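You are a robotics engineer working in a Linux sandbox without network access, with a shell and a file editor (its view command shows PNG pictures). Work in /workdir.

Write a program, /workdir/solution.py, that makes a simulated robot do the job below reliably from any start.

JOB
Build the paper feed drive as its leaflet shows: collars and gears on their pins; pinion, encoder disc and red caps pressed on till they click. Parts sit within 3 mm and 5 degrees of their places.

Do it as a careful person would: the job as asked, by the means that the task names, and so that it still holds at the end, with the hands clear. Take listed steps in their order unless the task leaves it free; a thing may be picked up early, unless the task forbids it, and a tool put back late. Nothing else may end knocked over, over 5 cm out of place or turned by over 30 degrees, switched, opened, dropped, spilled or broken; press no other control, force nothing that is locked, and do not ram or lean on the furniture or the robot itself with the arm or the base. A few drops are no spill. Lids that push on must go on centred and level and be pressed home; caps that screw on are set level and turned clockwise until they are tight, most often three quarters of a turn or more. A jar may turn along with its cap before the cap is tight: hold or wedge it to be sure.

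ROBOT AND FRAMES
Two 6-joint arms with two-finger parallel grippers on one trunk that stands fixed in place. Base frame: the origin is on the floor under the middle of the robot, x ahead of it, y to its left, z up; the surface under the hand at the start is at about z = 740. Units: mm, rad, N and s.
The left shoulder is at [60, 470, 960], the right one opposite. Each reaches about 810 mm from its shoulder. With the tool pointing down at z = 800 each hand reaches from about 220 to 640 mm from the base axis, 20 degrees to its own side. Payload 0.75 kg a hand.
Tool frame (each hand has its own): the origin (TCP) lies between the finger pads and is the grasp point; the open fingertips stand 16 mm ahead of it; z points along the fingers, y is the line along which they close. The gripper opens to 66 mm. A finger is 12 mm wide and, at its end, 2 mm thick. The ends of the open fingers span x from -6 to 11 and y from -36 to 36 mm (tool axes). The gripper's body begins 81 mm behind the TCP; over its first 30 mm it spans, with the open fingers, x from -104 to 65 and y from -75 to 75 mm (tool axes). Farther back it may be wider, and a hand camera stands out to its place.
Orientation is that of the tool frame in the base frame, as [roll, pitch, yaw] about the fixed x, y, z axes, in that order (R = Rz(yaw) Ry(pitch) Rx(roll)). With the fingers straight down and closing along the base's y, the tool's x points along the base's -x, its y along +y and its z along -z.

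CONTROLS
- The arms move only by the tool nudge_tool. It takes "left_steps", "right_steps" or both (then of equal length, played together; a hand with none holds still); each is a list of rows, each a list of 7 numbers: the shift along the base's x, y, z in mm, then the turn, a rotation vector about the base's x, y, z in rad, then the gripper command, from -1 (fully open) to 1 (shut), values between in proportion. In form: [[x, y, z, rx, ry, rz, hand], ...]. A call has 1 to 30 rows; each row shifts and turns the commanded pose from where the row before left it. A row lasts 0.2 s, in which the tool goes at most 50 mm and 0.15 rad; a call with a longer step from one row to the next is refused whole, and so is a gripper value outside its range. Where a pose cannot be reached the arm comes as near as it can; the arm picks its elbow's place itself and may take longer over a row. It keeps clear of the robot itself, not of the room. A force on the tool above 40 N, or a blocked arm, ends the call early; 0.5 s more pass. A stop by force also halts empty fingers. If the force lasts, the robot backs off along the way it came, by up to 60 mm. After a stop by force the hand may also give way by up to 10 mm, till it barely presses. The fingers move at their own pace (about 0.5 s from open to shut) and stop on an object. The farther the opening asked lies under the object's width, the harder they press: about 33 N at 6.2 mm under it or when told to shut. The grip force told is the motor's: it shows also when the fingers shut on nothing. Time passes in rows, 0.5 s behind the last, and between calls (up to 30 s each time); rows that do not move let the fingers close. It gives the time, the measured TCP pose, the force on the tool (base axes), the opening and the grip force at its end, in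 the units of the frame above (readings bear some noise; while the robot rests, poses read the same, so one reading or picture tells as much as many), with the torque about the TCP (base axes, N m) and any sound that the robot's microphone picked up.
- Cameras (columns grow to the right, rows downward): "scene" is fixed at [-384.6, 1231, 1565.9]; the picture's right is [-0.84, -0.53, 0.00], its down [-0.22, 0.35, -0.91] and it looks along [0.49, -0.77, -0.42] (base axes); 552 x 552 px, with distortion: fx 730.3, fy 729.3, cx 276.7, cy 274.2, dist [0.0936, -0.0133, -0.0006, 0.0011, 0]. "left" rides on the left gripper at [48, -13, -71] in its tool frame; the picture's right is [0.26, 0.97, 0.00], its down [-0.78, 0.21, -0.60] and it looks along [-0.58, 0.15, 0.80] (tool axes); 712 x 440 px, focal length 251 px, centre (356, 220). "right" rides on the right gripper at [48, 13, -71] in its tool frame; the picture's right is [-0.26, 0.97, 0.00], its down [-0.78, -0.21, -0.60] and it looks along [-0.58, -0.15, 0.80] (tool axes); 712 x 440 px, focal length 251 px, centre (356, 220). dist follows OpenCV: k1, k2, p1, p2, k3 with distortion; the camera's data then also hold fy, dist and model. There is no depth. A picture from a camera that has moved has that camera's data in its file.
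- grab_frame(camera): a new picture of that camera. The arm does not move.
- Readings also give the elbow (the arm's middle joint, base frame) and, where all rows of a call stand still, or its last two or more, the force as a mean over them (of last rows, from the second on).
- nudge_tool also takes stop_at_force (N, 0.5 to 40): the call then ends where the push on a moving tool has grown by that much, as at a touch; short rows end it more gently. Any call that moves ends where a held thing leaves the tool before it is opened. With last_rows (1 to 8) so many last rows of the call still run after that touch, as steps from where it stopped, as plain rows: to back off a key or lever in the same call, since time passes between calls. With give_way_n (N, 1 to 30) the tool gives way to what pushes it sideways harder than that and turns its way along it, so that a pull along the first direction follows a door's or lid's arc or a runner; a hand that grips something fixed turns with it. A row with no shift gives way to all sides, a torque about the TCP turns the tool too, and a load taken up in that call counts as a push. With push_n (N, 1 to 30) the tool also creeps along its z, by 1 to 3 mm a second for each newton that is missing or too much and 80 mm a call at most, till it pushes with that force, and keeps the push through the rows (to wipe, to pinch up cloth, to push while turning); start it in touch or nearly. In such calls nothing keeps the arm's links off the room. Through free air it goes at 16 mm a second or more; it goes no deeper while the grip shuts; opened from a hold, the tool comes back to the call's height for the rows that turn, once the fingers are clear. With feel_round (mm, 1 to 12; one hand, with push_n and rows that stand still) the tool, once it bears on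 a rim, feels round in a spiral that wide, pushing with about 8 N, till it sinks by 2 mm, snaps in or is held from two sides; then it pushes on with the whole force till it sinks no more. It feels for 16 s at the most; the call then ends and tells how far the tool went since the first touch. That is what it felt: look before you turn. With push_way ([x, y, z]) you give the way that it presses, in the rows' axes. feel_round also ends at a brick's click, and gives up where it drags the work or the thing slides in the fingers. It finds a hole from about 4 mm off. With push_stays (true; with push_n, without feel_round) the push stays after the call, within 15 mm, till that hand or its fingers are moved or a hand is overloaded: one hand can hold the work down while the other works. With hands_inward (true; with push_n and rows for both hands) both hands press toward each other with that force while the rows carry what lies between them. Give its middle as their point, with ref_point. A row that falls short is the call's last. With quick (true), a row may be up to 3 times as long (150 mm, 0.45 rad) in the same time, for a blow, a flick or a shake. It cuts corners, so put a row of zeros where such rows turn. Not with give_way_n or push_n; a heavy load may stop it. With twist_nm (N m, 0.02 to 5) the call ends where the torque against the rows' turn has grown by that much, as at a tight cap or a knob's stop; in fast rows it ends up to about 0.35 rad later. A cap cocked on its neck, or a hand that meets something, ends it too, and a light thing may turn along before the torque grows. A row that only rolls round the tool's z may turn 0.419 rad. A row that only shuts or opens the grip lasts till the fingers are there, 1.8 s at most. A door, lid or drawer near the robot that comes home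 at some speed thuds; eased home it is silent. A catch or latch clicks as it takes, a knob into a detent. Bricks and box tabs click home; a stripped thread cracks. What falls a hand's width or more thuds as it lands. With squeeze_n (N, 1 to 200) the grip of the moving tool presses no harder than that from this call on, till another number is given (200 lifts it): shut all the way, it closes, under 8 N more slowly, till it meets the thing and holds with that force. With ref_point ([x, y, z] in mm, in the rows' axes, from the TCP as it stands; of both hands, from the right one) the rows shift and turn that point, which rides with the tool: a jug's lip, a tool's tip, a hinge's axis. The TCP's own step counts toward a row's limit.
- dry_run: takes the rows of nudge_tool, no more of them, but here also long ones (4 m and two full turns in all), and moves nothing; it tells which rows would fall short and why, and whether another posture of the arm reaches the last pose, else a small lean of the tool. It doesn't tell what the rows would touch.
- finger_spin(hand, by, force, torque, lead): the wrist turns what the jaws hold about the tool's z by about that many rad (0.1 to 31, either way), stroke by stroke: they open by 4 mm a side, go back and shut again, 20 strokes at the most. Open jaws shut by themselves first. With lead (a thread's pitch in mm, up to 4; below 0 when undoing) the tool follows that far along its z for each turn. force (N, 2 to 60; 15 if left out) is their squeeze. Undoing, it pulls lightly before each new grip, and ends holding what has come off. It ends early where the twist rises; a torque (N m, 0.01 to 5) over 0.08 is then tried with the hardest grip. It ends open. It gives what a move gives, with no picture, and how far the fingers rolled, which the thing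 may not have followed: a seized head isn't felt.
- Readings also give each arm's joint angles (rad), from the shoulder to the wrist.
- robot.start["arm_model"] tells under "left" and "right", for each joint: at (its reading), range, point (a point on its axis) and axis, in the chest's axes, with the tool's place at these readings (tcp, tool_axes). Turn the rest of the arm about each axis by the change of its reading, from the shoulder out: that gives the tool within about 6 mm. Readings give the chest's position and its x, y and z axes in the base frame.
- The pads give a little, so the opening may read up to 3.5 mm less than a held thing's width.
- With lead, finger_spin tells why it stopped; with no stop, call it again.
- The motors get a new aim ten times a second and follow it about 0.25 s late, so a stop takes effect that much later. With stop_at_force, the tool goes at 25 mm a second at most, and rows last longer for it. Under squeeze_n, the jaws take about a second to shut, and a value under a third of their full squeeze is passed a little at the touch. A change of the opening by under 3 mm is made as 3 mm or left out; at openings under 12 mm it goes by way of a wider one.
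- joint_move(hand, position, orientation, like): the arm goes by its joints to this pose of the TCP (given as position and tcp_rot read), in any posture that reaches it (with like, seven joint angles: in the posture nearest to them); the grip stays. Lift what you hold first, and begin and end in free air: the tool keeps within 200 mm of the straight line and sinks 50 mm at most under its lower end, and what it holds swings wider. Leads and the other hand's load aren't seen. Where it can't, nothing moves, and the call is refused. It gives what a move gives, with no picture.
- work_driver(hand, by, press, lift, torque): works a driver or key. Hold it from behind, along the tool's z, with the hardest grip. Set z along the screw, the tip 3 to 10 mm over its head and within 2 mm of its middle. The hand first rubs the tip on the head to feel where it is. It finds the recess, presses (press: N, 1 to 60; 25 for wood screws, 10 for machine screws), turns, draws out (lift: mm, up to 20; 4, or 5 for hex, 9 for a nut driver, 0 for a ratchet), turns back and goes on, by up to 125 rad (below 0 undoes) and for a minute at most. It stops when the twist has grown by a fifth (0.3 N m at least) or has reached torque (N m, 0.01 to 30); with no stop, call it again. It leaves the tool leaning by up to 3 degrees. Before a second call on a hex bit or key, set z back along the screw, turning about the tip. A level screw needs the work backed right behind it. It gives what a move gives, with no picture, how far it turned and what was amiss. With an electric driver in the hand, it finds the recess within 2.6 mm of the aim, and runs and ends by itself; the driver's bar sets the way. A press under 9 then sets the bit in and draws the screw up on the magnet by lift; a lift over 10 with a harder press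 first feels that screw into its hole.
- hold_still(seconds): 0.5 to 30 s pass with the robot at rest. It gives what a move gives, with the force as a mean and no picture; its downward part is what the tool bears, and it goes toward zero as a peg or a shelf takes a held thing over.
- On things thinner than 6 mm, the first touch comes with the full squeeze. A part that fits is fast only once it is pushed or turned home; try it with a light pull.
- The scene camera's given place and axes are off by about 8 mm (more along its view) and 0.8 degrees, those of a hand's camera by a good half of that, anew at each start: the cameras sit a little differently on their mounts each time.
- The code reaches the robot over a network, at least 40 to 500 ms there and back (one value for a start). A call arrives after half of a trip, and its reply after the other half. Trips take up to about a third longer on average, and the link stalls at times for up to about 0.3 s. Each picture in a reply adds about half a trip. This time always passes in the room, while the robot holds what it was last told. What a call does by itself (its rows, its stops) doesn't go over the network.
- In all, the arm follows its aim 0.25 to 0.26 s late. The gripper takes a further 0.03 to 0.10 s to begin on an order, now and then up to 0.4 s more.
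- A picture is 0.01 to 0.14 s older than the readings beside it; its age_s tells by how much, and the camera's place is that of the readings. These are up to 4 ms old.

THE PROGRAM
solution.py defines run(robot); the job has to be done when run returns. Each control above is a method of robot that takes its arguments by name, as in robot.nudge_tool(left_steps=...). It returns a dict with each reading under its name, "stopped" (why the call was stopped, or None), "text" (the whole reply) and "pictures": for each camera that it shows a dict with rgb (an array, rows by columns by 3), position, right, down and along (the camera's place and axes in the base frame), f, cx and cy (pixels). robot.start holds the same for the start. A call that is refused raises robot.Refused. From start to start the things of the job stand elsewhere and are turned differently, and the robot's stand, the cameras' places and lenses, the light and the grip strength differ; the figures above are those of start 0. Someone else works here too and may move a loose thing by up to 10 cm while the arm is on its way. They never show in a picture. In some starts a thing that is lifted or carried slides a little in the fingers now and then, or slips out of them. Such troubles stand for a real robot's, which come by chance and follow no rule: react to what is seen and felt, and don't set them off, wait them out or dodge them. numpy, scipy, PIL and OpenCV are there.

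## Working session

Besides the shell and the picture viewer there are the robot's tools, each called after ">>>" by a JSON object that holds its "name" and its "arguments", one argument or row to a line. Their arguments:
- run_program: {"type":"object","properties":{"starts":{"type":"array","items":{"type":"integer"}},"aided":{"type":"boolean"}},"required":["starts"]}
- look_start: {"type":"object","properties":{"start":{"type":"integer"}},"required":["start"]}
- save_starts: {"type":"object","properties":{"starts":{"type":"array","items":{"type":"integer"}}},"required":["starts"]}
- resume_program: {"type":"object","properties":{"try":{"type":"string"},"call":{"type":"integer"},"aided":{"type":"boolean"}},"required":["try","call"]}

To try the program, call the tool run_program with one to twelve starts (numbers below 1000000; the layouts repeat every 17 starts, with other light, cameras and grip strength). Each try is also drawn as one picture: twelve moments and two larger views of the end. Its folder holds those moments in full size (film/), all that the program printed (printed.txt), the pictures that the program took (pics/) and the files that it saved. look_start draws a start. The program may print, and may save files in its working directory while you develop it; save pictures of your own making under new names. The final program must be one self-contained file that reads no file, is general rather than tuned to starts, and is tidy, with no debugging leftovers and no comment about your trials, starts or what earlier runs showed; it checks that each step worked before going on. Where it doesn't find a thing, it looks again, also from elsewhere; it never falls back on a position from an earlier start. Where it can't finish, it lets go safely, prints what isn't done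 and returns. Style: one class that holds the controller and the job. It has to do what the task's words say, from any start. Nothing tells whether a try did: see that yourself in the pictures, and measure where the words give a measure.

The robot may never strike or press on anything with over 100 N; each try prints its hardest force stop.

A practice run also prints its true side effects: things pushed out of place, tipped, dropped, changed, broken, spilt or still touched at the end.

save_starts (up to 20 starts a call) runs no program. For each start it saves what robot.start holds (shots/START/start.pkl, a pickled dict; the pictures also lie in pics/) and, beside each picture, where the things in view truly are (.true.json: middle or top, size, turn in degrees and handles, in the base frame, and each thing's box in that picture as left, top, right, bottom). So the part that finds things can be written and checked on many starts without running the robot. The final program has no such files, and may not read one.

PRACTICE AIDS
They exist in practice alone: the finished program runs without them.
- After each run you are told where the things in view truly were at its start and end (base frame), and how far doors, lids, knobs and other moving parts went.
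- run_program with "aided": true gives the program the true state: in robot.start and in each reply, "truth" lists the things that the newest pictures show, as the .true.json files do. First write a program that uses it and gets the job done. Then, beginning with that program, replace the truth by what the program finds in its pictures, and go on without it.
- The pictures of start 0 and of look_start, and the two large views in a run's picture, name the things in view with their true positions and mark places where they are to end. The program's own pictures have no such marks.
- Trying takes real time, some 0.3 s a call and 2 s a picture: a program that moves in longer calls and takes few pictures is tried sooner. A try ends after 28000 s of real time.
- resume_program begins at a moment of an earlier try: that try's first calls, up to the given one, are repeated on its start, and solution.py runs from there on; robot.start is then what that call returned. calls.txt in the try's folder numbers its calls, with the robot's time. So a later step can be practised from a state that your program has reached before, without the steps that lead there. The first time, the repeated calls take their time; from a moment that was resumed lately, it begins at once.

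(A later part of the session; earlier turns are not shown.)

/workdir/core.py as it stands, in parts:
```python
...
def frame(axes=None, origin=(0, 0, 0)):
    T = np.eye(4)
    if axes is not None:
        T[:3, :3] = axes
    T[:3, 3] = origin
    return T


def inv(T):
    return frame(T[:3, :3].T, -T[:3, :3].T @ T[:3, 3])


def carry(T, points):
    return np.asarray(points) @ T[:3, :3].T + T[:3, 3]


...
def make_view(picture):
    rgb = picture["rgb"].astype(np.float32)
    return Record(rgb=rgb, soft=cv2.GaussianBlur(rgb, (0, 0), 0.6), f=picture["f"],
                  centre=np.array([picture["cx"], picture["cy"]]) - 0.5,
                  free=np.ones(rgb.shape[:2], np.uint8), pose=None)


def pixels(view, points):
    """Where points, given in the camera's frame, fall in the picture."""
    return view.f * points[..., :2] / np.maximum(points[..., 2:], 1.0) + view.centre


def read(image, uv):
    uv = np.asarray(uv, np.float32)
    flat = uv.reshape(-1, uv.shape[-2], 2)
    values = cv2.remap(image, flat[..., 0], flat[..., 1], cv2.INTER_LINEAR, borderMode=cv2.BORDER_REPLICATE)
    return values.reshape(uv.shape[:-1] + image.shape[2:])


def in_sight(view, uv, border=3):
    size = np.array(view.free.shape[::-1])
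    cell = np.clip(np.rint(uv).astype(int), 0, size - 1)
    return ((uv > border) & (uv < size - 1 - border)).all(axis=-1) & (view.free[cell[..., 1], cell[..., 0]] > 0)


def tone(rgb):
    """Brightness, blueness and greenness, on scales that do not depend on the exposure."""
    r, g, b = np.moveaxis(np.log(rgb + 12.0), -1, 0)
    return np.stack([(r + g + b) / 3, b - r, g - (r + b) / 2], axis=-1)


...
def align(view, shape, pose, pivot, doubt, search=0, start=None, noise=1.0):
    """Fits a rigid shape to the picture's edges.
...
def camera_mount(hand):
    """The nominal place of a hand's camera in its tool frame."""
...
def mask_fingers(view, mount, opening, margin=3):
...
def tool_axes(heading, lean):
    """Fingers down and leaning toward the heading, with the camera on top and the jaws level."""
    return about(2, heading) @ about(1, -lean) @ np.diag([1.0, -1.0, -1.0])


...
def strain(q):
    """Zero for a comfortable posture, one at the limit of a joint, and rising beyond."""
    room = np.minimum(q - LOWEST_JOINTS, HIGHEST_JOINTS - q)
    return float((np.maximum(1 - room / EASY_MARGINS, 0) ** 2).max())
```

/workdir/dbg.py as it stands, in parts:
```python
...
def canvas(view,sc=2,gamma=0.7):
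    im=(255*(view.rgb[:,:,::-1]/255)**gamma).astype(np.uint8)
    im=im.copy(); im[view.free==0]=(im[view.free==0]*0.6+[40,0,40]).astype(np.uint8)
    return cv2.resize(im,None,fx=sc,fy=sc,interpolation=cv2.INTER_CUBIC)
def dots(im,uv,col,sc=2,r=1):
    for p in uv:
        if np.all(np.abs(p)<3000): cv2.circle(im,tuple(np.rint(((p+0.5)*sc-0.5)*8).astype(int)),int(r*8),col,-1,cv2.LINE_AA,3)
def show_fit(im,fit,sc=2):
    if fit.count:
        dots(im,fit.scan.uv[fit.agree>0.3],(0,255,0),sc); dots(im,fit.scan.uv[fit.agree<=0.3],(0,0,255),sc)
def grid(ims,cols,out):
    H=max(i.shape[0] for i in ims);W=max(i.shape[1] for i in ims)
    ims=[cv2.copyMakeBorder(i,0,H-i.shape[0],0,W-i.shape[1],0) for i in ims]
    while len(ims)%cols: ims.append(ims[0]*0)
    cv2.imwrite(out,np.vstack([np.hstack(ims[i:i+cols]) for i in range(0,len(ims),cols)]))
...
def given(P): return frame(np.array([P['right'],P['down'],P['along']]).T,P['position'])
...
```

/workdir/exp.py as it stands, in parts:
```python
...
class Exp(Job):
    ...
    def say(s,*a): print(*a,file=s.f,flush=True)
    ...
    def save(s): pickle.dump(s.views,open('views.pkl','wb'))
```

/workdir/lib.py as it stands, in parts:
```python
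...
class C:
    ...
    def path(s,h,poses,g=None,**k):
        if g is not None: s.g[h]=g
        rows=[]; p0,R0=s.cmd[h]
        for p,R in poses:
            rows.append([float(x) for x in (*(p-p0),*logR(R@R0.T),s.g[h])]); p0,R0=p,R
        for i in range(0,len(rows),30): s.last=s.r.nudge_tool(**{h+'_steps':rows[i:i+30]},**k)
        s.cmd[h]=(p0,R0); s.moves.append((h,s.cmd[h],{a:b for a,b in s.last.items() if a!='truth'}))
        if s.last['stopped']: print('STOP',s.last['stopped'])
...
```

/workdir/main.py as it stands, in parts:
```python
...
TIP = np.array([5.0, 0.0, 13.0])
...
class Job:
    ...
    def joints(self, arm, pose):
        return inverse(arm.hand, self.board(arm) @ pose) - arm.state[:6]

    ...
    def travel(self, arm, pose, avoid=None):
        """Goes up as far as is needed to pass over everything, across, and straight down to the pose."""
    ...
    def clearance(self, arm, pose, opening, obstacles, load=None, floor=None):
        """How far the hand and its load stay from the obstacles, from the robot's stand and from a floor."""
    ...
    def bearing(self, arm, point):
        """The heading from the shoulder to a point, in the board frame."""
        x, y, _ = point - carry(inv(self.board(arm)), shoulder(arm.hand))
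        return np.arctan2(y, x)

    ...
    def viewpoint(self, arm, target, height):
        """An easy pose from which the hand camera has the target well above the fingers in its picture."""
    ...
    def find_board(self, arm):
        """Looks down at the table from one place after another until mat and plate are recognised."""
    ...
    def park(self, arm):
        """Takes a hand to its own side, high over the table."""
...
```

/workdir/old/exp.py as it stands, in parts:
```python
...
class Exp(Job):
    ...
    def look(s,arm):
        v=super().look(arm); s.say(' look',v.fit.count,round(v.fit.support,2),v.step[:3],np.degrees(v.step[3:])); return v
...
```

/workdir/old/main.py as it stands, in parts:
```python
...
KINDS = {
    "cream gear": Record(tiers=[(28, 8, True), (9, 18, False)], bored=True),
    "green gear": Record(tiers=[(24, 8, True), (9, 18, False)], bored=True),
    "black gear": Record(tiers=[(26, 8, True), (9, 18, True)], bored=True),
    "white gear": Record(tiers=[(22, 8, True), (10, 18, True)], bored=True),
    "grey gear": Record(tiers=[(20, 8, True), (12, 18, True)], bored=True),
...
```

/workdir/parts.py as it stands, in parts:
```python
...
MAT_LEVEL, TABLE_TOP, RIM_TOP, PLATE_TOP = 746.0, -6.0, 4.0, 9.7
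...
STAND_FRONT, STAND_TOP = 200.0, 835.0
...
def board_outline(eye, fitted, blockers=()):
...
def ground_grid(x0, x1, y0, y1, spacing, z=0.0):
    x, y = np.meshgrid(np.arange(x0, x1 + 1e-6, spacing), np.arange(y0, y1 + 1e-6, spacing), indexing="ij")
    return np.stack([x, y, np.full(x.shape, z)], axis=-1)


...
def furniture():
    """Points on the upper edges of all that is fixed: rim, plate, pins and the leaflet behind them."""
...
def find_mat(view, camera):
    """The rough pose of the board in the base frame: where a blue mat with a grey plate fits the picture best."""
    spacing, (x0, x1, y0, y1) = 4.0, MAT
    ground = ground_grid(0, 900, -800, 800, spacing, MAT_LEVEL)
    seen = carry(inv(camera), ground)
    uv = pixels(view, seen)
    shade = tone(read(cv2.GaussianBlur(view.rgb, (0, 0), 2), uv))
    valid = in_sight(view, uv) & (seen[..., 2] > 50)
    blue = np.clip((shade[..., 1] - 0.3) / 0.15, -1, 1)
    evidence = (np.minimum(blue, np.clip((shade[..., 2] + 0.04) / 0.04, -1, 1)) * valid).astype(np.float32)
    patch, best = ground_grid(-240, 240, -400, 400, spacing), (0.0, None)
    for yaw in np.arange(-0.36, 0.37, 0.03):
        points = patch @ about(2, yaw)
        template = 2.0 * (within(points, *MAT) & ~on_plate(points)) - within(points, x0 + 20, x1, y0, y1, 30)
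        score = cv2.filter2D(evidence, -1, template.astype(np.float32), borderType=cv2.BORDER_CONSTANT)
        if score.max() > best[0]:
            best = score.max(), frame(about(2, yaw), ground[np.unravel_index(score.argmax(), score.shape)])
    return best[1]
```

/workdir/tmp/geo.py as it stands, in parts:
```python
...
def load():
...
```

View /workdir/tmp/a.png

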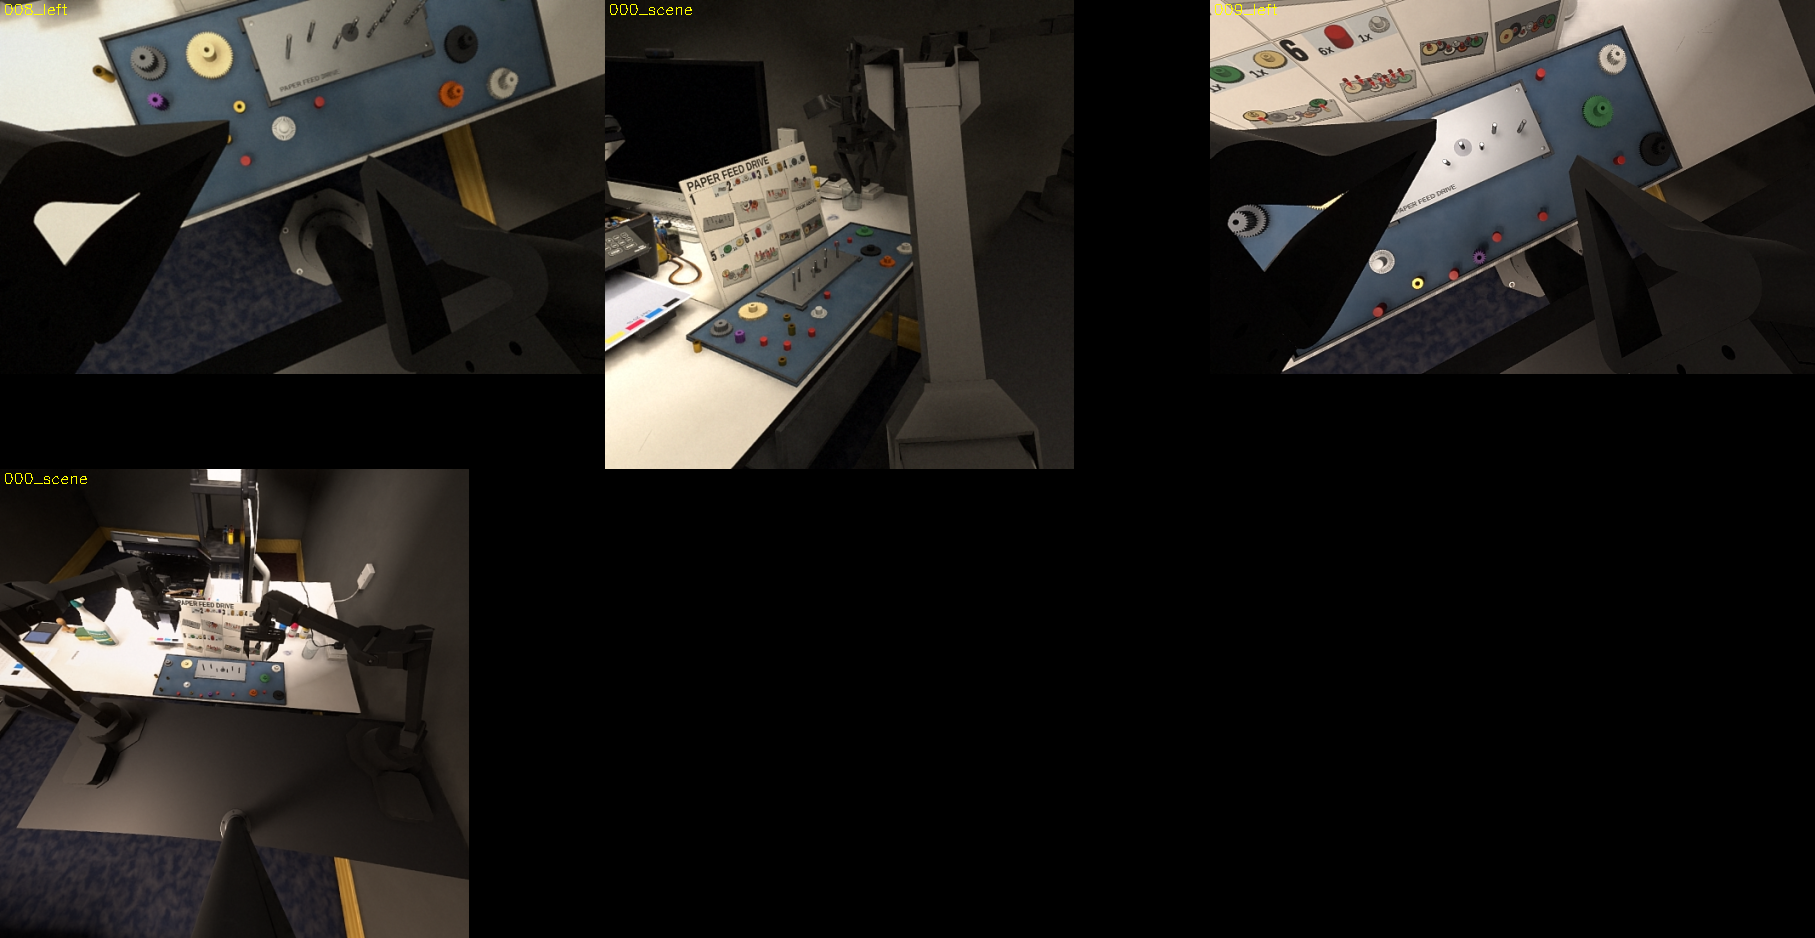

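```bash
cd /workdir
cat > tmp/fm.py <<'E'
import sys; sys.path.insert(0,'/workdir')
from dbg import *
from parts import *
import json,glob
def pic(f):
    P=json.load(open(f[:-4]+'.json')); P['rgb']=cv2.imread(f)[:,:,::-1].copy(); return P
if __name__=='__main__':
  ims=[]
  for f in sorted(glob.glob('runs/015_start17/pics/0[01][1-9]_left.png'))[:3]+sorted(glob.glob('runs/015_start33/pics/0[01][1-9]_left.png'))[:3]:
    P=pic(f); v=make_view(P); mask_fingers(v,camera_mount('left'),66); cam=given(P); r=find_mat(v,cam)
    t=tone(cv2.GaussianBlur(v.rgb,(0,0),2)); im=np.clip(np.dstack([t[...,1]*250+128,t[...,2]*800+128,t[...,0]*0+128]),0,255).astype(np.uint8)
    if r is not None:
        fit=align(v,lambda e:board_outline(e,[]),inv(cam)@r,np.zeros(3),[8,8,12,.05,.05,.03],search=24); print(f,r[:3,3],np.arctan2(r[1,0],r[0,0]),fit.support,fit.count)
        im=canvas(v,1); show_fit(im,fit,1); dots(im,pixels(v,carry(inv(cam)@r,board_outline(np.array([0,0,300.]),[])[:,:3])),(0,255,255),1,.7)
        p=pixels(v,carry(fit.pose,[[-100,0,0],[-100,-150,0],[0,-150,0],[-250,0,0]])); print(read(t,p))
    ims.append(im)
  grid(ims,2,'tmp/a.png')
E
python3 tmp/fm.py
```

```text
runs/015_start17/pics/008_left.png [ 140. -296.  746.] -0.23999999999999988 0.19969234369984534 320
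[[ 3.55 -0.14  0.03]
 [ 3.24 -0.2   0.02]
 [ 3.07 -0.15  0.03]
 [ 3.53 -0.19  0.04]]
runs/015_start17/pics/011_left.png [ 148. -216.  746.] -0.1499999999999998 0.18089459433951674 351
[[ 3.58 -0.17  0.04]
 [ 3.3  -0.17  0.05]
 [ 3.11 -0.2   0.03]
 [ 3.51 -0.17  0.03]]
runs/015_start17/pics/013_left.png [ 168. -348.  746.] -0.32999999999999996 0.22592313123742247 272
[[ 3.36 -0.18  0.03]
 [ 3.38 -0.16  0.03]
 [ 3.01 -0.17  0.01]
 [ 3.67 -0.16  0.01]]
runs/015_start33/pics/009_left.png [ 132. -296.  746.] -0.23999999999999988 0.12155090345114349 252
[[ 3.55 -0.17 -0.  ]
 [ 3.34 -0.14 -0.  ]
 [ 3.31 -0.15  0.  ]
 [ 3.6  -0.13  0.01]]
runs/015_start33/pics/011_left.png [ 144. -220.  746.] -0.11999999999999979 0.09623291014391296 272
[[ 3.55 -0.12 -0.  ]
 [ 3.29 -0.16 -0.01]
 [ 3.45 -0.16 -0.01]
 [ 3.53 -0.16  0.02]]
runs/015_start33/pics/014_left.png [ 172. -336.  746.] -0.23999999999999988 0.13031682677642173 290
[[ 3.6  -0.16 -0.01]
 [ 3.39 -0.14 -0.01]
 [ 3.07 -0.16 -0.01]
 [ 3.64 -0.14 -0.01]]
```

View /workdir/tmp/a.png

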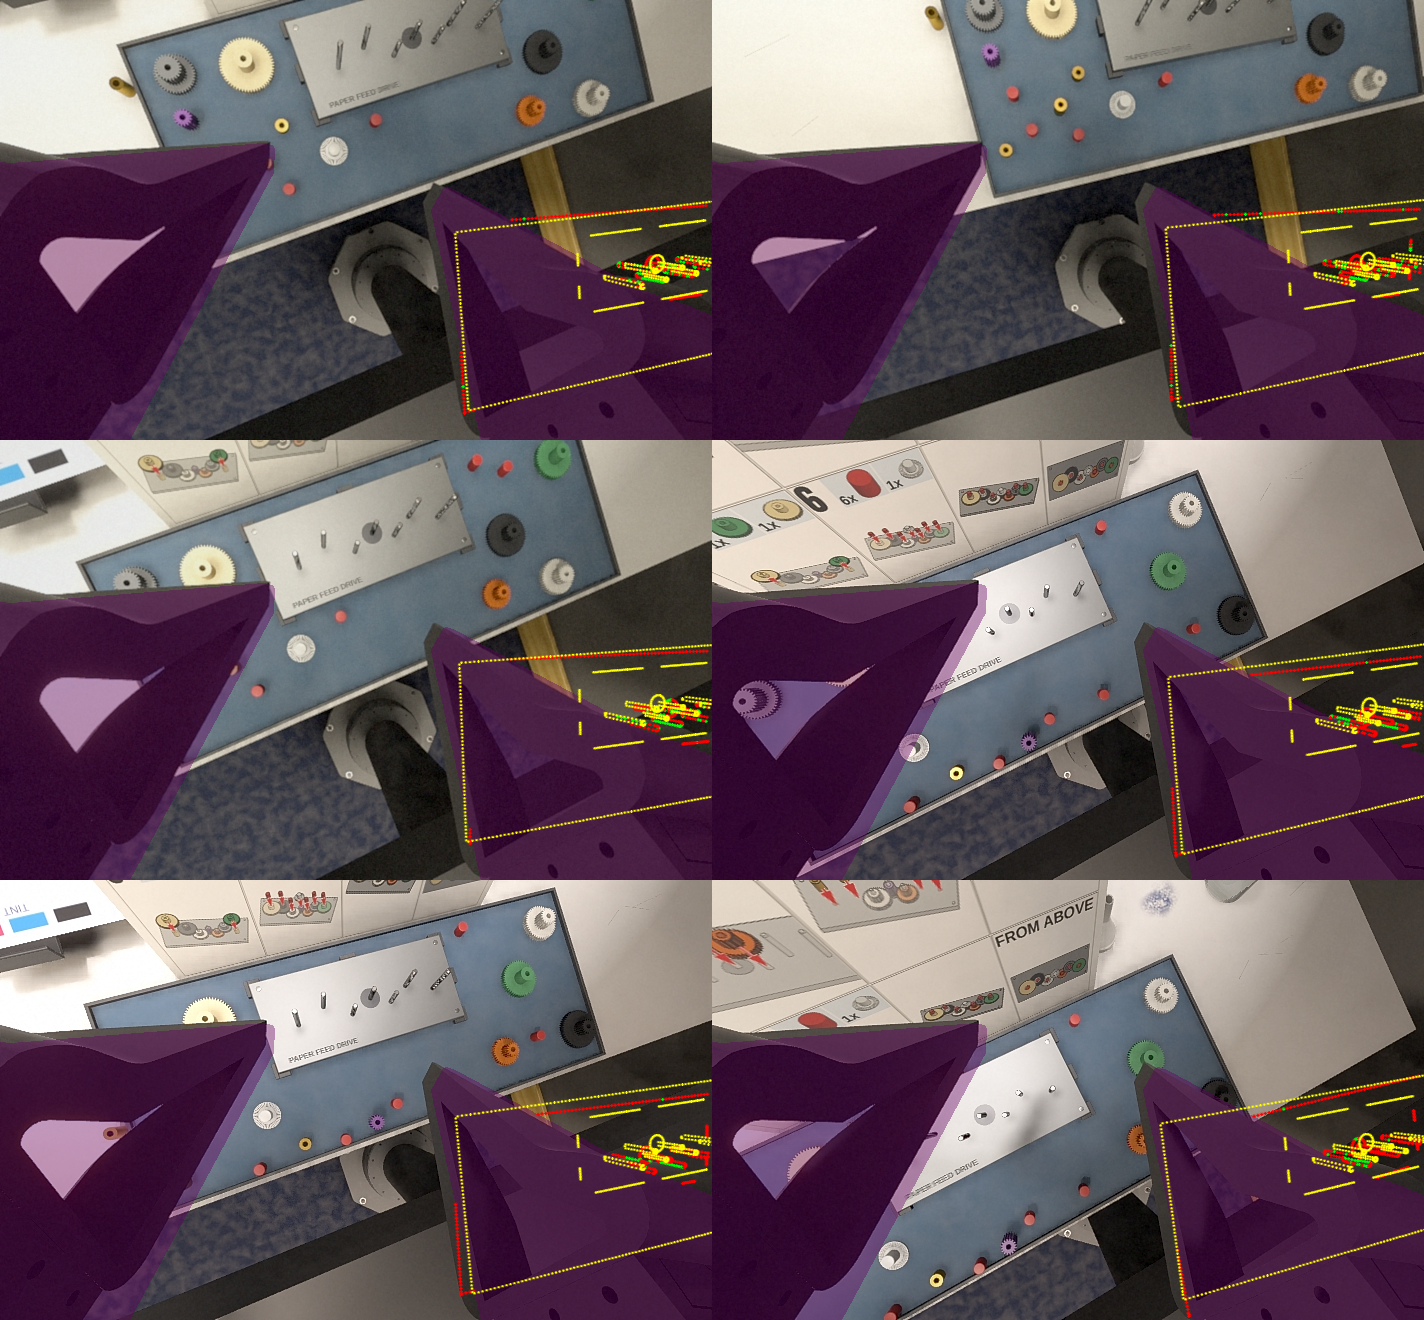

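```bash
cd /workdir && python3 - <<'E'
s=open('parts.py').read()
old=s[s.index("    shade = tone(read(cv2.GaussianBlur(view.rgb"):s.index("    patch, best")]
new='''    shade = tone(read(cv2.GaussianBlur(view.rgb, (0, 0), 2), uv))
    valid = in_sight(view, uv) & (seen[..., 2] > 50)
    bright = valid & (shade[..., 0] >= np.median(shade[valid][:, 0]))
    blue = np.clip((shade[..., 1] - np.percentile(shade[bright][:, 1], 30) - 0.25) / 0.1, -1, 1)
    evidence = (blue * valid * np.where(blue < 0, 0.5, 1)).astype(np.float32)
'''
s=s.replace(old,new).replace("ground_grid(0, 900, -800, 800, spacing, MAT_LEVEL)","ground_grid(STAND_FRONT, 900, -800, 800, spacing, MAT_LEVEL)")
open('parts.py','w').write(s)
E
python3 tmp/fm.py
```

```text
runs/015_start17/pics/008_left.png [528. -44. 746.] 3.3306690738754696e-16 0.6457554931060384 452
[[ 4.32  0.28  0.05]
 [ 4.32  0.27  0.04]
 [ 4.52  0.27  0.03]
 [ 3.69 -0.13  0.03]]
runs/015_start17/pics/011_left.png [532. -36. 746.] 3.3306690738754696e-16 0.6902582720618194 258
[[ 4.46  0.29  0.04]
 [ 4.34  0.25  0.03]
 [ 4.53  0.26  0.04]
 [ 3.11  0.02 -0.04]]
runs/015_start17/pics/013_left.png [532. -44. 746.] 3.3306690738754696e-16 0.6991607861892883 556
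[[ 4.52  0.3   0.04]
 [ 4.3   0.26  0.03]
 [ 4.59  0.27  0.04]
 [ 4.12 -0.12  0.01]]
runs/015_start33/pics/009_left.png [420. 152. 746.] 0.06000000000000038 0.7371273311385702 456
[[ 4.42  0.3   0.01]
 [ 3.79 -0.15  0.  ]
 [ 4.56  0.3   0.01]
 [ 3.99 -0.02 -0.07]]
runs/015_start33/pics/011_left.png [424. 156. 746.] 0.06000000000000038 0.7972680936060407 592
[[ 4.56  0.32  0.  ]
 [ 4.34  0.27  0.  ]
 [ 4.66  0.31  0.  ]
 [ 2.92 -0.12 -0.01]]
runs/015_start33/pics/014_left.png [416. 144. 746.] 0.06000000000000038 0.731543752906301 423
[[ 4.45  0.31  0.01]
 [ 4.17  0.26  0.01]
 [ 4.6   0.3   0.  ]
 [ 3.94  0.07 -0.09]]
```

View /workdir/tmp/a.png

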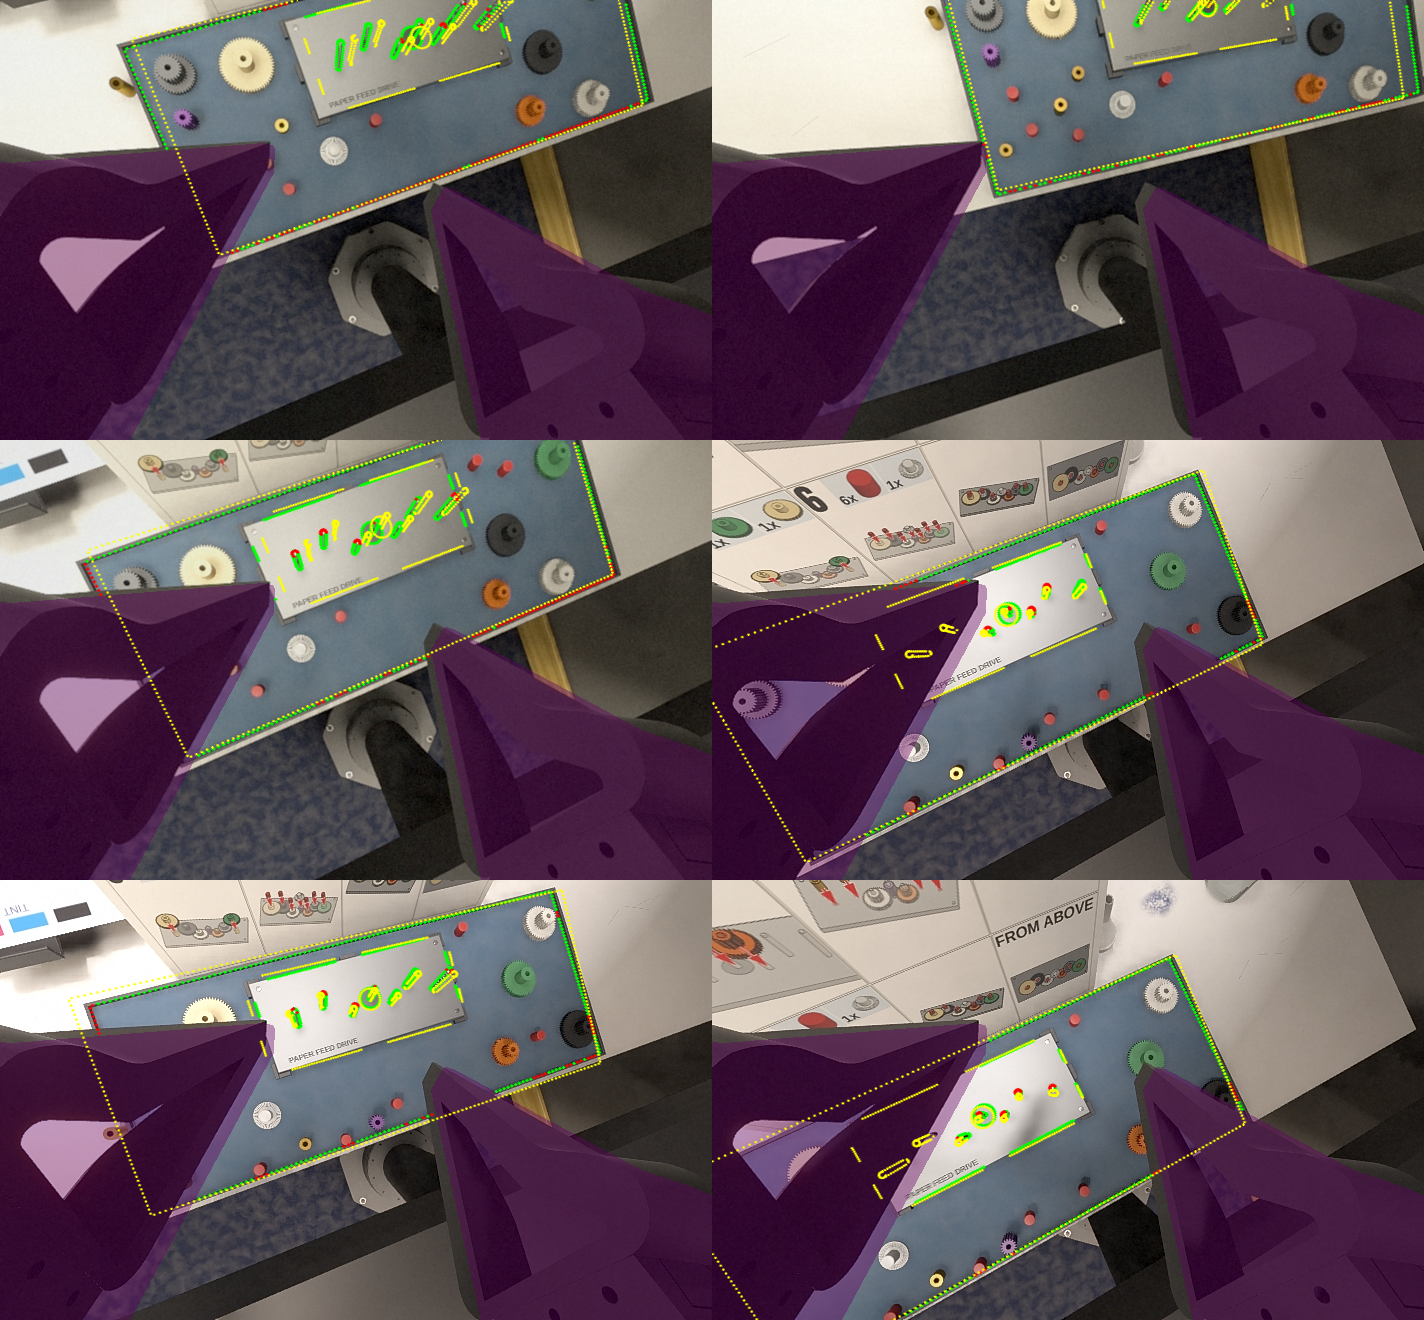

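```bash
cd /workdir && python3 - <<'E'
import pickle
print(set(tuple(sorted(pickle.load(open(f'shots/{s}/start.pkl','rb'))['pictures'][h].keys())) for s in range(17) for h in ('left','right')))
print([round(pickle.load(open(f'shots/{s}/start.pkl','rb'))['pictures']['left']['f']) for s in range(17)])
E
grep -h -o '"f": [0-9.]*, "cx": [0-9.]*, "cy": [0-9.]*' runs/015*/pics/000_left.json
cat > solution.py <<'E'
import sys; sys.path.insert(0,'/workdir')
from exp import *
def run(robot):
    s=Exp(robot)
    try:
        for a in s.arms: s.park(a)
        for a in s.arms:
            sd=SIDE[a.hand]; v=s.find_board(a); s.say('board',a.state[6:],a.state[:6]*1000,s.time); things={}
            for x,y,h in ((-70,40,210),(-30,200,210),(-60,330,210)):
                c,T=s.viewpoint(a,np.array([x,y*sd,0.]),h); s.travel(a,T); s.say('station',x,y,round(c,2),s.joints(a,T)); v=s.look(a)
                for t in v.truth: things[t['name'],t['centre'][0]]=t
            s.say('board',a.state[6:],a.state[:6]*1000,s.time); a.grip=1-30/33
            P=[np.array(t['centre'])-a.state[6:9] for t in things.values() if t['name'] in KINDS]; P.sort(key=lambda p:-sd*p[1])
            for p in P[:7:2]:
                p[2]=55; C=[]
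                for lean in (0.15,0.3,0.45,0.6):
                    for aside in (0.3,0.7,1.2):
                        R=tool_axes(s.bearing(a,p)+aside*sd,lean); T=frame(R,p-R@TIP); C.append((strain(s.joints(a,T))+max(0,12-s.clearance(a,T,30,furniture()))+abs(lean-.45)+.1*aside,T))
                c,T=min(C,key=lambda x:x[0]); s.say('close',p,c)
                if c<1.3: s.travel(a,T); v=s.look(a)
            a.grip=-1; s.park(a)
        s.say('end',s.time)
    finally: s.save()
E
```

```text
{('age_s', 'along', 'cx', 'cy', 'down', 'f', 'position', 'rgb', 'right')}
[251, 251, 251, 251, 251, 251, 251, 251, 251, 251, 251, 251, 251, 251, 251, 251, 251]
"f": 250.8, "cx": 356.0, "cy": 220.0
"f": 250.8, "cx": 356.0, "cy": 220.0
"f": 250.8, "cx": 356.0, "cy": 220.0
```

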